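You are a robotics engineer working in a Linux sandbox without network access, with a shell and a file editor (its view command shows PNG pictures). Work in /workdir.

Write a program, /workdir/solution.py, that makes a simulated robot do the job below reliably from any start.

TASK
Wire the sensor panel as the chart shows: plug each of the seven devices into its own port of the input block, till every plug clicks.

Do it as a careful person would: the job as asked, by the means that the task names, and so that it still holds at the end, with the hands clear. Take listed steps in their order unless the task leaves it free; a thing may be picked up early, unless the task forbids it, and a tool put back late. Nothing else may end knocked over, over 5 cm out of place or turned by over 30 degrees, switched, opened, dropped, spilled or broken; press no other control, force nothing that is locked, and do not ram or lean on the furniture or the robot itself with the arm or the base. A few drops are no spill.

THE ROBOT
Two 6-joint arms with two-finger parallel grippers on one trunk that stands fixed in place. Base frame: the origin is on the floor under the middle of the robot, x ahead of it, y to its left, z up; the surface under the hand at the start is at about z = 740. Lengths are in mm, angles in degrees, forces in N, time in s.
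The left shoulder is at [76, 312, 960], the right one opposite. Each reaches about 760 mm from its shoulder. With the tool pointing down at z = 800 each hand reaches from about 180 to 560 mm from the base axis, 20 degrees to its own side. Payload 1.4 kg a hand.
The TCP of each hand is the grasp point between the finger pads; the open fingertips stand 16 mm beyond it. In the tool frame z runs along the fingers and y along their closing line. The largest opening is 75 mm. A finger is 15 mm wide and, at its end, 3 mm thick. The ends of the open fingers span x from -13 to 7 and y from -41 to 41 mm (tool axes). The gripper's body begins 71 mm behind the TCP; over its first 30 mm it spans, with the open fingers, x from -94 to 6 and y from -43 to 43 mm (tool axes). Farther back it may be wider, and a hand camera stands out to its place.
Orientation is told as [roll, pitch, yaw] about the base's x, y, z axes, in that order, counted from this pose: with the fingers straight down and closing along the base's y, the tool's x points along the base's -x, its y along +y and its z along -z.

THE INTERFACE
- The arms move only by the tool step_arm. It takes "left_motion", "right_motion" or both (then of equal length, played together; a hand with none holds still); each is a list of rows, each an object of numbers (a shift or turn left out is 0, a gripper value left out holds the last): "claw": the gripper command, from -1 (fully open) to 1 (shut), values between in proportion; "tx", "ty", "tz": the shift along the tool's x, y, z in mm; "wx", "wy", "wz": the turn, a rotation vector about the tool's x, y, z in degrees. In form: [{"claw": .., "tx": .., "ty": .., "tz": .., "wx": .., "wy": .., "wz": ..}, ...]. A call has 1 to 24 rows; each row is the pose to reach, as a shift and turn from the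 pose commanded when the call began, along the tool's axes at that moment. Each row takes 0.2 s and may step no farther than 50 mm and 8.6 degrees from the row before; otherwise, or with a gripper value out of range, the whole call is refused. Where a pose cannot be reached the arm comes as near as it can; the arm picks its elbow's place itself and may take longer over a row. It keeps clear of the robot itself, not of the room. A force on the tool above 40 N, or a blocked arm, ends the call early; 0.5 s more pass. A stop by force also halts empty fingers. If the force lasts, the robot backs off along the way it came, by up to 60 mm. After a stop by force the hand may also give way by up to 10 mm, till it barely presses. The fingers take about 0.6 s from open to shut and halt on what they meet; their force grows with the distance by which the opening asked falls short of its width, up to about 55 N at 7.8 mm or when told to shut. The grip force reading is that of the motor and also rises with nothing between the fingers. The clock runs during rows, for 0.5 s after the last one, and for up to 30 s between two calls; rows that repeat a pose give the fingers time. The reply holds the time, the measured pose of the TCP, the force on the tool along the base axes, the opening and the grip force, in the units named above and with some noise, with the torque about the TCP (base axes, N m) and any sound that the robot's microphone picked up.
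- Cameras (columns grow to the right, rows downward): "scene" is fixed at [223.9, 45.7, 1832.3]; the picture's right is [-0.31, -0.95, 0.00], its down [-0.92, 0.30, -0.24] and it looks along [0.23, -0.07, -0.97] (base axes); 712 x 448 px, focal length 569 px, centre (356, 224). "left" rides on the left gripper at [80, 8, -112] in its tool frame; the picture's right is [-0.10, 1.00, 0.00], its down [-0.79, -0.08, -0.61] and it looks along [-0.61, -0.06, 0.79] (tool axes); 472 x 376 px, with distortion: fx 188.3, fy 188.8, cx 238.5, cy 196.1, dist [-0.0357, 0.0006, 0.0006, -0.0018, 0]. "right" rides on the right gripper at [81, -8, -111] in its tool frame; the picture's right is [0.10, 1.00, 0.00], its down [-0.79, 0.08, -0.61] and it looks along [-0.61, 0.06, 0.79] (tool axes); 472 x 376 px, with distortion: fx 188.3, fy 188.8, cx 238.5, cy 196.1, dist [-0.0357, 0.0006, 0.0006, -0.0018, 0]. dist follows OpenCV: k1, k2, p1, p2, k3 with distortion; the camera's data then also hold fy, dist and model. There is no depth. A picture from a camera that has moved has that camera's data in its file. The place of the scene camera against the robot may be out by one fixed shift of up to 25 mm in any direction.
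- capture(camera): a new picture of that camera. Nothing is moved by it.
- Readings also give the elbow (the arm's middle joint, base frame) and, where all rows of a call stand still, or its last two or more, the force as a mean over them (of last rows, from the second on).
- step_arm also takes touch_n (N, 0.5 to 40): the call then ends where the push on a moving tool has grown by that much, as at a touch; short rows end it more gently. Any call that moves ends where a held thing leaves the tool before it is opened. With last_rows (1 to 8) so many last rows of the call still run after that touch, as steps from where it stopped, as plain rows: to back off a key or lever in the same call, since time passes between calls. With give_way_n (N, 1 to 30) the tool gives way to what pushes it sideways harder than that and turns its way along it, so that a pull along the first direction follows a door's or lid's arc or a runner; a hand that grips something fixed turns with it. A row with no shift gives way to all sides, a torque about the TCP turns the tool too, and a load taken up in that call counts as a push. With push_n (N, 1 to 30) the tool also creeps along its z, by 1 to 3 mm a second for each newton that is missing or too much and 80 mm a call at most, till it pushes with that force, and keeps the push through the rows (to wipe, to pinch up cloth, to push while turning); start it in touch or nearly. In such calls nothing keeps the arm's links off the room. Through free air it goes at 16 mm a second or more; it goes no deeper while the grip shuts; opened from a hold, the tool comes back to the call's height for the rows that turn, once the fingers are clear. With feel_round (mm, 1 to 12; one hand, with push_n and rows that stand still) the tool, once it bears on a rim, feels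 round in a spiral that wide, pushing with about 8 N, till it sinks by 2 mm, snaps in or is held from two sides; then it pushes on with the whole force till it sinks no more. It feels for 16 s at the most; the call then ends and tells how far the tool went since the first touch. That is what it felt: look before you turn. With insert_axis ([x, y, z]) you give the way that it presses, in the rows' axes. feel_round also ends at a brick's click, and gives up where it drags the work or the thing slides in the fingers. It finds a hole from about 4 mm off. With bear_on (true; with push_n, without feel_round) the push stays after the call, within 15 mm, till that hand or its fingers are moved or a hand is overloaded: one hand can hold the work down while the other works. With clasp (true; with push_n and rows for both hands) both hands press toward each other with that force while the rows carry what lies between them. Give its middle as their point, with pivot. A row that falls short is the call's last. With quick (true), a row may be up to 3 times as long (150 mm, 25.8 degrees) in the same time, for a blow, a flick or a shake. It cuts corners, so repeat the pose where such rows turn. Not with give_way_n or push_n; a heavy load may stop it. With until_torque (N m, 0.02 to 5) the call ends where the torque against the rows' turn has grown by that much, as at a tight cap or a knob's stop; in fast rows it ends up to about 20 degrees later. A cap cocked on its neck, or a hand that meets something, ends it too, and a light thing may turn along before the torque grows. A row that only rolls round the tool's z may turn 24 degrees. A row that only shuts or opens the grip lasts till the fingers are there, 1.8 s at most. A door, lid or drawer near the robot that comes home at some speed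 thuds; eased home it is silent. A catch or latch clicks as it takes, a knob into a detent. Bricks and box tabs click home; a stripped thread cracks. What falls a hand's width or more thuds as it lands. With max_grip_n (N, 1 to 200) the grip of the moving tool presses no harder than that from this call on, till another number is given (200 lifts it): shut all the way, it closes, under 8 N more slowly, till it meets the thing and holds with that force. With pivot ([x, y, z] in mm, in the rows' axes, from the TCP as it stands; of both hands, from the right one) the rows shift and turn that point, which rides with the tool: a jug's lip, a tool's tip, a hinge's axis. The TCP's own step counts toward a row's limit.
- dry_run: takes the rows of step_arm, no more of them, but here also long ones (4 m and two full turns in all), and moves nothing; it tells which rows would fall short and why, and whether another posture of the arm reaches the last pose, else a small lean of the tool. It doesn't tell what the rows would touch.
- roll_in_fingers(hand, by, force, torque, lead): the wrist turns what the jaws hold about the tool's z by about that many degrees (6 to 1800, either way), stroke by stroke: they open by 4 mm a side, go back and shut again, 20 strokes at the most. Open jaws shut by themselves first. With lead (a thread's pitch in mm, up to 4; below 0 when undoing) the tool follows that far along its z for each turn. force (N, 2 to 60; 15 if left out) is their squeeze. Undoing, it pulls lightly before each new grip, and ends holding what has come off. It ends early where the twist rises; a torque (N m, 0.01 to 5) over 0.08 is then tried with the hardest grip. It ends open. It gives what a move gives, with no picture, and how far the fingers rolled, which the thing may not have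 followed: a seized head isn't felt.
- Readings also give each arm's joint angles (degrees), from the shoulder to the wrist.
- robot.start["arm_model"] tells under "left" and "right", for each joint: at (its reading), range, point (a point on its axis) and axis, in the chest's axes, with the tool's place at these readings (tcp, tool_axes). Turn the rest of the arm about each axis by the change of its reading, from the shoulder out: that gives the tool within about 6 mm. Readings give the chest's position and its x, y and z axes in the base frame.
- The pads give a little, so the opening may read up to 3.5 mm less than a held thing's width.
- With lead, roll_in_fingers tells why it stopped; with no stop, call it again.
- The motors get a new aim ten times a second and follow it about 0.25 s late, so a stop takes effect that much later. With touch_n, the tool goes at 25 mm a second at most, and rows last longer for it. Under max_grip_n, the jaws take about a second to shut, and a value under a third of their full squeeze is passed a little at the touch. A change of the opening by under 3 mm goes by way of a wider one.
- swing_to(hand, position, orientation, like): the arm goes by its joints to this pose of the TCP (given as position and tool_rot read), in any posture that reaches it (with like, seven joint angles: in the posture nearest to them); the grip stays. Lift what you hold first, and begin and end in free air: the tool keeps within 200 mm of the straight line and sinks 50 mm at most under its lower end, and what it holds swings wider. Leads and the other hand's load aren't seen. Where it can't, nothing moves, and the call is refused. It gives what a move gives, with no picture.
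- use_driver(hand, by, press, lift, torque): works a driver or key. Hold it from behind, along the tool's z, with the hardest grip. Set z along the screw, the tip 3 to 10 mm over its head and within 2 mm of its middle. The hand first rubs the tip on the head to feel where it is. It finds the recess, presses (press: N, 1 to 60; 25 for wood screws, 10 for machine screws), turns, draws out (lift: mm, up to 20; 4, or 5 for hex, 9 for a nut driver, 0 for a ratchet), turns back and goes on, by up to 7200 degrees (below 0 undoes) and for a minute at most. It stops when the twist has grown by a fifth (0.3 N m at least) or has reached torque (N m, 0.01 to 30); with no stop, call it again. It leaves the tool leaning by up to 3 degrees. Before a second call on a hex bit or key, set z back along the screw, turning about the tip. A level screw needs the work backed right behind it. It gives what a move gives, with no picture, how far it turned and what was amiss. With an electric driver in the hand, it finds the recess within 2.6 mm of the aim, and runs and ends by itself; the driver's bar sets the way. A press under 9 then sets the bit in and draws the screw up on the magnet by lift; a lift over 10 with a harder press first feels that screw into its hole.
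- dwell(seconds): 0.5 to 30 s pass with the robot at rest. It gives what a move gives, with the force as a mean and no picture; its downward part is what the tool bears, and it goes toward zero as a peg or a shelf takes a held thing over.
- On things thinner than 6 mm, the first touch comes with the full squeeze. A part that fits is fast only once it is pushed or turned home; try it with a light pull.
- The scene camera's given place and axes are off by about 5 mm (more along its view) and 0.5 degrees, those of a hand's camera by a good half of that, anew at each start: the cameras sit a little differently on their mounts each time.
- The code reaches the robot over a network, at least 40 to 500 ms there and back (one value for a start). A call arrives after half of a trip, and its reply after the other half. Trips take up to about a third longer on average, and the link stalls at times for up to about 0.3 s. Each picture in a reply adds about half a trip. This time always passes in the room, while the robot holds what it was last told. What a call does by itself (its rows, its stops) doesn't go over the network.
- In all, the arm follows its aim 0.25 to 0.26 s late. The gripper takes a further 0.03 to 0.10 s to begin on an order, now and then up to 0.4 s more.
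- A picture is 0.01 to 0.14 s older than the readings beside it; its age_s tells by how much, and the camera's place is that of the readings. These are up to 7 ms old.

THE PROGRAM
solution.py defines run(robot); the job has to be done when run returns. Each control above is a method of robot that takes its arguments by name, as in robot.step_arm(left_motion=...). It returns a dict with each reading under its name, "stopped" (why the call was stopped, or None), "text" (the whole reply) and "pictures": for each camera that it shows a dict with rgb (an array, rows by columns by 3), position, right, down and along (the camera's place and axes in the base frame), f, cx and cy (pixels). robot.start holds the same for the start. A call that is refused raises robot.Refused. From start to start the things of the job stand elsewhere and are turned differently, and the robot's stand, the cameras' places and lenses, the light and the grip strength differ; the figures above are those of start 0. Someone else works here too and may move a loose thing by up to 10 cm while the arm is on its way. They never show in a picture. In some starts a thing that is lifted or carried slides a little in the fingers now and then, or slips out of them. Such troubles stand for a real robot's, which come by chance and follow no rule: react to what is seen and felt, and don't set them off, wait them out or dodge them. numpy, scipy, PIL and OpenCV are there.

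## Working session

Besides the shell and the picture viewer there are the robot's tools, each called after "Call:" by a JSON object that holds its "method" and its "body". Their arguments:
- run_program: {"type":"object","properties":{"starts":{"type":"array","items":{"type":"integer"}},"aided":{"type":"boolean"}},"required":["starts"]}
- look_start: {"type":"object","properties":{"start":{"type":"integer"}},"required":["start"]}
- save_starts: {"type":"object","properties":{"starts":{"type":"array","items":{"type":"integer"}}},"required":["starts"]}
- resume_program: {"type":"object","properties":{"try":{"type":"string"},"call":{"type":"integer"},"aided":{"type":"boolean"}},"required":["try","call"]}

Start 0 reads:
t: 0.0
left_position: [250.8, 476.6, 966.7]
left_tool_rot: [0.1, 0.3, 0.9]
left_ft_force: [-0.2, -0.3, 0.0]
left_torque: [-0.01, 0.02, 0.0]
left_finger_gap: 74.7
left_grasp_force: 0.0
left_joint angles: [-36.9, 5.1, 0.0, 102.4, 72.8, 90.3, -36.0]
left_elbow: [94.9, 327.0, 1222.8]
right_position: [274.4, -448.3, 966.2]
right_tool_rot: [0.0, 0.9, -0.9]
right_ft_force: [0.9, -0.4, -0.7]
right_torque: [-0.02, 0.0, -0.02]
right_finger_gap: 75.0
right_grasp_force: 0.1
right_joint angles: [-29.7, 6.5, 0.0, 101.0, 73.3, 90.4, -28.9]
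right_elbow: [101.5, -326.2, 1220.8]
chest position: [-0.1, -0.1, 959.9]
chest axes: [[1.0, 0.0, 0.0], [0.0, 1.0, 0.0], [0.0, 0.0, 1.0]]
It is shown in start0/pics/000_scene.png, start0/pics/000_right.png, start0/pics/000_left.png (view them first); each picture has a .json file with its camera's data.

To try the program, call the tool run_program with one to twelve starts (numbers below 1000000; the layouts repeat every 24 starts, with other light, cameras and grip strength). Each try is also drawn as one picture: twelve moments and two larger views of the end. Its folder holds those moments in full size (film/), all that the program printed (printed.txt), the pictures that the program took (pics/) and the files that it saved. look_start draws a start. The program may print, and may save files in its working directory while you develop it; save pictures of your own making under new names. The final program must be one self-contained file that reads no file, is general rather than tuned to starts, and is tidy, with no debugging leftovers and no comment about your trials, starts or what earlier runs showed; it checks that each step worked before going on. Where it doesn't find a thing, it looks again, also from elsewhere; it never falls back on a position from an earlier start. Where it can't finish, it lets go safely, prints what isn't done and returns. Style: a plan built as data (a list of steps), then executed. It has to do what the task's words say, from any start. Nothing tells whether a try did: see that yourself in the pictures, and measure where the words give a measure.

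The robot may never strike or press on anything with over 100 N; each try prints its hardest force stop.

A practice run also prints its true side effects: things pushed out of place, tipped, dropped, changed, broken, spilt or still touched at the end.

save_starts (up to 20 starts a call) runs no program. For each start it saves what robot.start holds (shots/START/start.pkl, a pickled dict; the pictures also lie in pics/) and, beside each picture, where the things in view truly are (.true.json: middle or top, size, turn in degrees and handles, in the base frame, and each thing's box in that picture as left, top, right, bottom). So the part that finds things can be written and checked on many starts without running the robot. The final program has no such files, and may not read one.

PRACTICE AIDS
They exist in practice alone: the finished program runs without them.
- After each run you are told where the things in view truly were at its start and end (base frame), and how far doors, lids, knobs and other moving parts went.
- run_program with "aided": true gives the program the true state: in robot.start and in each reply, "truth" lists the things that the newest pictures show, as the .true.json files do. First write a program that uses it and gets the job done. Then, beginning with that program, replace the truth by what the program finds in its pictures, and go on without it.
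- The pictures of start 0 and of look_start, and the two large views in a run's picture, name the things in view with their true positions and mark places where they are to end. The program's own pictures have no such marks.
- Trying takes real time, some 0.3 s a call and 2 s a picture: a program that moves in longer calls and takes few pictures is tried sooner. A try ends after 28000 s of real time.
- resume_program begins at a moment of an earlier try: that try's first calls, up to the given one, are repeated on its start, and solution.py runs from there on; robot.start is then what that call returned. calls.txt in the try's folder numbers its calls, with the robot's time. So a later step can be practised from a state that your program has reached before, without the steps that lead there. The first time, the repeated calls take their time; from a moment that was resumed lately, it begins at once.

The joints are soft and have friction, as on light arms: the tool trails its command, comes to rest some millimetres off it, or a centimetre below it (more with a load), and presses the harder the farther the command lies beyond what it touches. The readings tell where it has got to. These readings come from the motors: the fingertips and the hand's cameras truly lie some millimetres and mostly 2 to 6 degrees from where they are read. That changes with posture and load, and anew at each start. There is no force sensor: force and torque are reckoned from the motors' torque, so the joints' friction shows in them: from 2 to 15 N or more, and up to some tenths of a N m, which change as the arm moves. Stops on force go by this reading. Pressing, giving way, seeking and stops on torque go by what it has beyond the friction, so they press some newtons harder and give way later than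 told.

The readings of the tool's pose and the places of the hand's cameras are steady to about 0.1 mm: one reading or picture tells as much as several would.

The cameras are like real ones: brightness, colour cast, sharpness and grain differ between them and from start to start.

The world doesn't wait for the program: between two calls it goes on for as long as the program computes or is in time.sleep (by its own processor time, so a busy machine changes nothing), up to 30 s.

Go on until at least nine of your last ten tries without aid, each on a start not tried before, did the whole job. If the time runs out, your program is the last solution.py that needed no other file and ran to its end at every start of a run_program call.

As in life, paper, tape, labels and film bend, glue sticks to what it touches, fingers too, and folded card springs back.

```bash
cd /workdir; ls -laR . | head -50; for f in start0/pics/*.json; do echo $f; cat $f; echo; done; nproc; free -g; python3 -c "import numpy, scipy, cv2, PIL; print(numpy.__version__, scipy.__version__, cv2.__version__, PIL.__version__)"; python3 --version
```

```text
.:
total 16
drwxr-xr-x  4 agent agent 4096 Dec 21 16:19 .
drwxr-xr-x 22 root  root  4096 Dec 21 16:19 ..
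drwxr-xr-x  2 agent agent 4096 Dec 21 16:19 pics
drwxr-xr-x  3 agent agent 4096 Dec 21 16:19 start0

./pics:
total 8
drwxr-xr-x 2 agent agent 4096 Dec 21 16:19 .
drwxr-xr-x 4 agent agent 4096 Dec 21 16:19 ..

./start0:
total 12
drwxr-xr-x 3 agent agent 4096 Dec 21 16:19 .
drwxr-xr-x 4 agent agent 4096 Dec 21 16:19 ..
drwxr-xr-x 2 agent agent 4096 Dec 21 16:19 pics

./start0/pics:
total 940
drwxr-xr-x 2 agent agent   4096 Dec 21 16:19 .
drwxr-xr-x 3 agent agent   4096 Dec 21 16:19 ..
-rw-r--r-- 1 agent agent    276 Jan  1  1970 000_left.json
-rw-r--r-- 1 agent agent 216621 Jan  1  1970 000_left.png
-rw-r--r-- 1 agent agent    274 Jan  1  1970 000_right.json
-rw-r--r-- 1 agent agent 228353 Jan  1  1970 000_right.png
-rw-r--r-- 1 agent agent    195 Jan  1  1970 000_scene.json
-rw-r--r-- 1 agent agent 494765 Jan  1  1970 000_scene.png
start0/pics/000_left.json
{"position": [170.9, 483.8, 1078.8], "right": [0.0801, 0.9968, 0.0014], "down": [0.7925, -0.0645, 0.6065], "along": [0.6047, -0.0476, -0.7951], "f": 188.3, "cx": 238.5, "cy": 196.1, "fy": 188.8, "dist": [-0.0357, 0.0006, 0.0006, -0.0018, 0], "model": "radial", "age_s": 0.053}
start0/pics/000_right.json
{"position": [194.4, -455.7, 1077.8], "right": [-0.0835, 0.9965, 0.003], "down": [0.7981, 0.065, 0.5992], "along": [0.5968, 0.0524, -0.8007], "f": 188.3, "cx": 238.5, "cy": 196.1, "fy": 188.8, "dist": [-0.0357, 0.0006, 0.0006, -0.0018, 0], "model": "radial", "age_s": 0.029}
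start0/pics/000_scene.json
{"position": [223.9, 45.7, 1832.3], "right": [-0.3102, -0.9507, 0.0], "down": [-0.9225, 0.301, -0.2415], "along": [0.2296, -0.0749, -0.9704], "f": 568.7, "cx": 356.0, "cy": 224.0, "age_s": 0.035}
2
               total        used        free      shared  buff/cache   available
Mem:               3           0           3           0           0           3
Swap:              0           0           0
2.3.5 1.16.1 4.12.0 12.3.0
Python 3.13.15
```

View /workdir/start0/pics/000_scene.png

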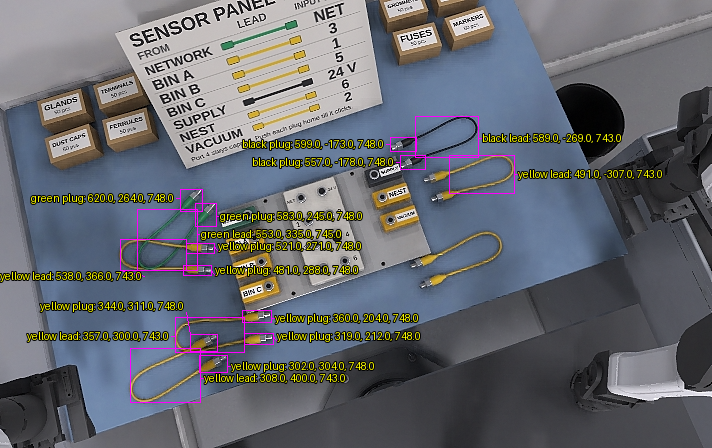

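View /workdir/start0/pics/000_right.png

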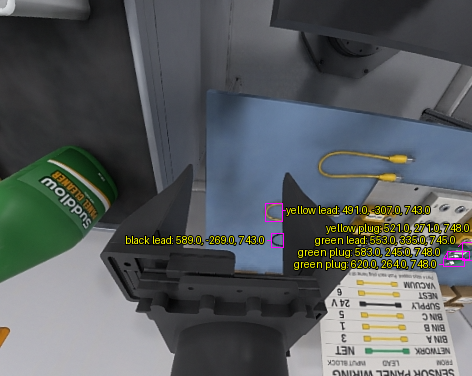

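View /workdir/start0/pics/000_left.png

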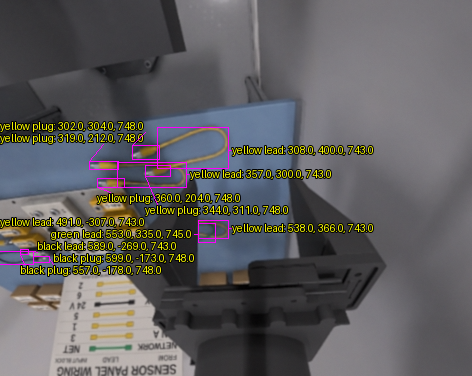

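Call:
{"method": "save_starts", "body": {"starts": [0,1,2,3,4,5,6,7,8,9,10,11]}}

```text
shots/0: start.pkl, pics/000_scene.true.json, pics/000_right.true.json, pics/000_left.true.json
shots/1: start.pkl, pics/000_scene.true.json, pics/000_right.true.json, pics/000_left.true.json
shots/2: start.pkl, pics/000_scene.true.json, pics/000_right.true.json, pics/000_left.true.json
shots/3: start.pkl, pics/000_scene.true.json, pics/000_right.true.json, pics/000_left.true.json
shots/4: start.pkl, pics/000_scene.true.json, pics/000_right.true.json, pics/000_left.true.json
shots/5: start.pkl, pics/000_scene.true.json, pics/000_right.true.json, pics/000_left.true.json
shots/6: start.pkl, pics/000_scene.true.json, pics/000_right.true.json, pics/000_left.true.json
shots/7: start.pkl, pics/000_scene.true.json, pics/000_right.true.json, pics/000_left.true.json
shots/8: start.pkl, pics/000_scene.true.json, pics/000_right.true.json, pics/000_left.true.json
shots/9: start.pkl, pics/000_scene.true.json, pics/000_right.true.json, pics/000_left.true.json
shots/10: start.pkl, pics/000_scene.true.json, pics/000_right.true.json, pics/000_left.true.json
shots/11: start.pkl, pics/000_scene.true.json, pics/000_right.true.json, pics/000_left.true.json
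```

```bash
cd /workdir; ls -R shots/0; cat shots/0/pics/000_scene.true.json; echo; python3 -c "
import pickle
d=pickle.load(open('shots/0/start.pkl','rb'))
for k,v in d.items():
    if k=='pictures':
        for c,p in v.items():
            print(c,{a:(b if a!='rgb' else b.shape) for a,b in p.items()})
    else: print(k,':',v)
"
```

```text
shots/0:
pics
start.pkl

shots/0/pics:
000_left.json
000_left.png
000_left.true.json
000_right.json
000_right.png
000_right.true.json
000_scene.json
000_scene.png
000_scene.true.json
{"time_s": 0.0, "things": [{"name": "green lead", "centre": [553.0, 335.0, 745.0], "corners": [[541.0, 389.0, 749.0], [512.0, 374.0, 747.0], [570.0, 265.0, 748.0], [608.0, 285.0, 748.0]], "top_z": 749.0, "box": [137, 209, 197, 270]}, {"name": "green plug", "centre": [620.0, 264.0, 748.0], "size": [19.0, 16.0, 53.0], "yaw": 32.0, "tilt": 91, "foot_top_z": [735.0, 761.0], "box": [180, 189, 202, 211]}, {"name": "green plug", "centre": [583.0, 245.0, 748.0], "size": [19.0, 16.0, 53.0], "yaw": 35.0, "tilt": 91, "foot_top_z": [735.0, 761.0], "box": [195, 203, 216, 226]}, {"name": "yellow lead", "centre": [538.0, 366.0, 743.0], "corners": [[544.0, 422.0, 742.0], [490.0, 310.0, 748.0], [530.0, 294.0, 749.0], [575.0, 409.0, 742.0]], "top_z": 749.0, "box": [120, 239, 186, 270]}, {"name": "yellow plug", "centre": [521.0, 271.0, 748.0], "size": [19.0, 16.0, 53.0], "yaw": -25.0, "tilt": 89, "foot_top_z": [736.0, 761.0], "box": [186, 243, 214, 253]}, {"name": "yellow plug", "centre": [481.0, 288.0, 748.0], "size": [19.0, 16.0, 53.0], "yaw": -20.0, "tilt": 91, "foot_top_z": [735.0, 761.0], "box": [183, 265, 211, 275]}, {"name": "yellow lead", "centre": [357.0, 300.0, 743.0], "corners": [[351.0, 356.0, 742.0], [323.0, 236.0, 748.0], [364.0, 228.0, 748.0], [384.0, 350.0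, 742.0]], "top_z": 748.0, "box": [175, 317, 244, 352]}, {"name": "yellow plug", "centre": [360.0, 204.0, 748.0], "size": [19.0, 16.0, 53.0], "yaw": -9.0, "tilt": 91, "foot_top_z": [735.0, 761.0], "box": [242, 310, 271, 322]}, {"name": "yellow plug", "centre": [319.0, 212.0, 748.0], "size": [19.0, 16.0, 53.0], "yaw": -9.0, "tilt": 91, "foot_top_z": [735.0, 761.0], "box": [244, 333, 273, 344]}, {"name": "yellow lead", "centre": [308.0, 400.0, 743.0], "corners": [[315.0, 456.0, 742.0], [282.0, 450.0, 742.0], [298.0, 328.0, 748.0], [341.0, 335.0, 748.0]], "top_z": 748.0, "box": [130, 348, 200, 402]}, {"name": "yellow plug", "centre": [344.0, 311.0, 748.0], "size": [19.0, 16.0, 53.0], "yaw": 9.0, "tilt": 90, "foot_top_z": [736.0, 760.0], "box": [190, 334, 217, 351]}, {"name": "yellow plug", "centre": [302.0, 304.0, 748.0], "size": [19.0, 16.0, 53.0], "yaw": 12.0, "tilt": 91, "foot_top_z": [735.0, 761.0], "box": [199, 355, 227, 372]}, {"name": "black lead", "centre": [589.0, -269.0, 743.0], "corners": [[602.0, -198.0, 748.0], [560.0, -202.0, 748.0], [579.0, -324.0, 742.0], [612.0, -321.0, 742.0]], "top_z": 748.0, "box": [415, 116, 478, 157]}, {"name": "black plug", "centre": [599.0, -173.0, 748.0], "size": [19.0, 16.0, 53.0], "yaw": 9.0, "tilt": 91, "foot_top_z": [735.0, 761.0], "box": [390, 137, 416, 151]}, {"name": "black plug", "centre": [557.0, -178.0, 748.0], "size": [19.0, 16.0, 53.0], "yaw": 9.0, "tilt": 91, "foot_top_z": [735.0, 761.0], "box": [400, 155, 425, 169]}, {"name": "yellow lead", "centre": [491.0, -307.0, 743.0], "corners": [[512.0, -237.0, 748.0], [470.0, -237.0, 748.0], [474.0, -360.0, 742.0], [508.0, -360.0, 742.0]], "top_z": 748.0, "box": [449, 155, 514, 193]}]}
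stopped : None
text : t: 0.0
left_position: [250.8, 476.6, 966.7]
left_tool_rot: [0.1, 0.3, 0.9]
left_ft_force: [-0.2, -0.3, 0.0]
left_torque: [-0.01, 0.02, 0.0]
left_finger_gap: 74.7
left_grasp_force: 0.0
left_joint angles: [-36.9, 5.1, 0.0, 102.4, 72.8, 90.3, -36.0]
left_elbow: [94.9, 327.0, 1222.8]
right_position: [274.4, -448.3, 966.2]
right_tool_rot: [0.0, 0.9, -0.9]
right_ft_force: [0.9, -0.4, -0.7]
right_torque: [-0.02, 0.0, -0.02]
right_finger_gap: 75.0
right_grasp_force: 0.1
right_joint angles: [-29.7, 6.5, 0.0, 101.0, 73.3, 90.4, -28.9]
right_elbow: [101.5, -326.2, 1220.8]
chest position: [-0.1, -0.1, 959.9]
chest axes: [[1.0, 0.0, 0.0], [0.0, 1.0, 0.0], [0.0, 0.0, 1.0]]
t : 0.0
left_position : [250.8, 476.6, 966.7]
left_tool_rot : [0.1, 0.3, 0.9]
left_ft_force : [-0.2, -0.3, 0.0]
left_torque : [-0.01, 0.02, 0.0]
left_finger_gap : 74.7
left_grasp_force : 0.0
left_joint angles : [-36.9, 5.1, 0.0, 102.4, 72.8, 90.3, -36.0]
left_elbow : [94.9, 327.0, 1222.8]
right_position : [274.4, -448.3, 966.2]
right_tool_rot : [0.0, 0.9, -0.9]
right_ft_force : [0.9, -0.4, -0.7]
right_torque : [-0.02, 0.0, -0.02]
right_finger_gap : 75.0
right_grasp_force : 0.1
right_joint angles : [-29.7, 6.5, 0.0, 101.0, 73.3, 90.4, -28.9]
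right_elbow : [101.5, -326.2, 1220.8]
chest position : [-0.1, -0.1, 959.9]
chest axes : [[1.0, 0.0, 0.0], [0.0, 1.0, 0.0], [0.0, 0.0, 1.0]]
scene {'position': array([ 223.9,   45.7, 1832.3]), 'right': array([-0.3102, -0.9507,  0.    ]), 'down': array([-0.9225,  0.301 , -0.2415]), 'along': array([ 0.2296, -0.0749, -0.9704]), 'f': 568.7, 'cx': 356.0, 'cy': 224.0, 'age_s': 0.035, 'rgb': (448, 712, 3)}
right {'position': array([ 194.4, -455.7, 1077.8]), 'right': array([-0.0835,  0.9965,  0.003 ]), 'down': array([0.7981, 0.065 , 0.5992]), 'along': array([ 0.5968,  0.0524, -0.8007]), 'f': 188.3, 'cx': 238.5, 'cy': 196.1, 'fy': 188.8, 'dist': array([-0.0357,  0.0006,  0.0006, -0.0018,  0.    ]), 'model': 'radial', 'age_s': 0.029, 'rgb': (376, 472, 3)}
left {'position': array([ 170.9,  483.8, 1078.8]), 'right': array([0.0801, 0.9968, 0.0014]), 'down': array([ 0.7925, -0.0645,  0.6065]), 'along': array([ 0.6047, -0.0476, -0.7951]), 'f': 188.3, 'cx': 238.5, 'cy': 196.1, 'fy': 188.8, 'dist': array([-0.0357,  0.0006,  0.0006, -0.0018,  0.    ]), 'model': 'radial', 'age_s': 0.053, 'rgb': (376, 472, 3)}
arm_model : {'left': {'at': [-36.94, 5.12, 0.0, 102.36, 72.76, 90.26, -36.0], 'range': [[-148.0, 173.0], [-88.0, 118.0], [0.0, 0.0], [2.0, 175.0], [-88.0, 88.0], [2.0, 178.0], [-118.0, 118.0]], 'point': [[60.0, 300.0, -40.9], [76.0, 312.0, 0.0], [76.0, 312.0, 0.0], [94.8, 326.2, 262.9], [296.0, 477.4, 246.6], [327.3, 501.0, 172.4], [295.5, 477.3, 137.3]], 'axis': [[0.0, 0.0, -1.0], [-0.601, 0.7993, 0.0], [0.0, 0.0, 0.0], [-0.601, 0.7993, 0.0], [-0.601, 0.7993, 0.0], [0.7993, 0.601, -0.0041], [0.0061, -0.0012, 1.0]], 'slides': [False, False, False, False, False, False, False], 'tcp': [250.8, 476.7, 6.5], 'tool_axes': [[-0.9998, -0.0164, 0.006], [-0.0164, 0.9999, 0.0013], [-0.0061, 0.0012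, -1.0]]}, 'right': {'at': [-29.72, 6.48, 0.0, 101.04, 73.28, 90.4, -28.85], 'range': [[-148.0, 173.0], [-88.0, 118.0], [0.0, 0.0], [2.0, 175.0], [-88.0, 88.0], [2.0, 178.0], [-118.0, 118.0]], 'point': [[60.0, -300.0, -40.9], [77.4, -309.9, 0.0], [77.4, -309.9, 0.0], [103.3, -324.7, 262.3], [321.8, -449.5, 245.8], [355.2, -468.5, 171.2], [320.4, -448.9, 136.5]], 'axis': [[0.0, 0.0, 1.0], [0.4958, 0.8684, 0.0], [0.0, 0.0, 0.0], [0.4958, 0.8684, 0.0], [0.4958, 0.8684, 0.0], [-0.8684, 0.4957, 0.014], [-0.0156, 0.0009, -0.9999]], 'slides': [False, False, False, False, False, False, False], 'tcp': [274.3, -448.2, 6.2], 'tool_axes': [[-0.9998, 0.0152, 0.0157], [0.0152, 0.9999, 0.0006], [-0.0156, 0.0009, -0.9999]]}}
```

Call:
{"method": "save_starts", "body": {"starts": [12,13,14,15,16,17,18,19,20,21,22,23]}}

```text
shots/12: start.pkl, pics/000_scene.true.json, pics/000_right.true.json, pics/000_left.true.json
shots/13: start.pkl, pics/000_scene.true.json, pics/000_right.true.json, pics/000_left.true.json
shots/14: start.pkl, pics/000_scene.true.json, pics/000_right.true.json, pics/000_left.true.json
shots/15: start.pkl, pics/000_scene.true.json, pics/000_right.true.json, pics/000_left.true.json
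shots/16: start.pkl, pics/000_scene.true.json, pics/000_right.true.json, pics/000_left.true.json
shots/17: start.pkl, pics/000_scene.true.json, pics/000_right.true.json, pics/000_left.true.json
shots/18: start.pkl, pics/000_scene.true.json, pics/000_right.true.json, pics/000_left.true.json
shots/19: start.pkl, pics/000_scene.true.json, pics/000_right.true.json, pics/000_left.true.json
shots/20: start.pkl, pics/000_scene.true.json, pics/000_right.true.json, pics/000_left.true.json
shots/21: start.pkl, pics/000_scene.true.json, pics/000_right.true.json, pics/000_left.true.json
shots/22: start.pkl, pics/000_scene.true.json, pics/000_right.true.json, pics/000_left.true.json
shots/23: start.pkl, pics/000_scene.true.json, pics/000_right.true.json, pics/000_left.true.json
```

```bash
cd /workdir; mkdir -p tmp; cat > tmp/mont.py <<'E'
import pickle, numpy as np, cv2, sys
for g in range(6):
    ims=[]
    for s in range(4*g,4*g+4):
        d=pickle.load(open(f'shots/{s}/start.pkl','rb'))
        im=d['pictures']['scene']['rgb'][:,:,::-1].copy()
        cv2.putText(im,str(s),(5,20),0,0.7,(0,0,255),2)
        ims.append(im)
    m=np.vstack([np.hstack(ims[:2]),np.hstack(ims[2:])])
    cv2.imwrite(f'tmp/m{g}.png',m)
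d=pickle.load(open(f'shots/0/start.pkl','rb'))
im=d['pictures']['scene']['rgb'][:,:,::-1]
cv2.imwrite('tmp/z0.png',cv2.resize(im[100:420,100:530],None,fx=3.5,fy=3.5,interpolation=cv2.INTER_CUBIC))
E
python3 tmp/mont.py
```

```text
(no output)
```

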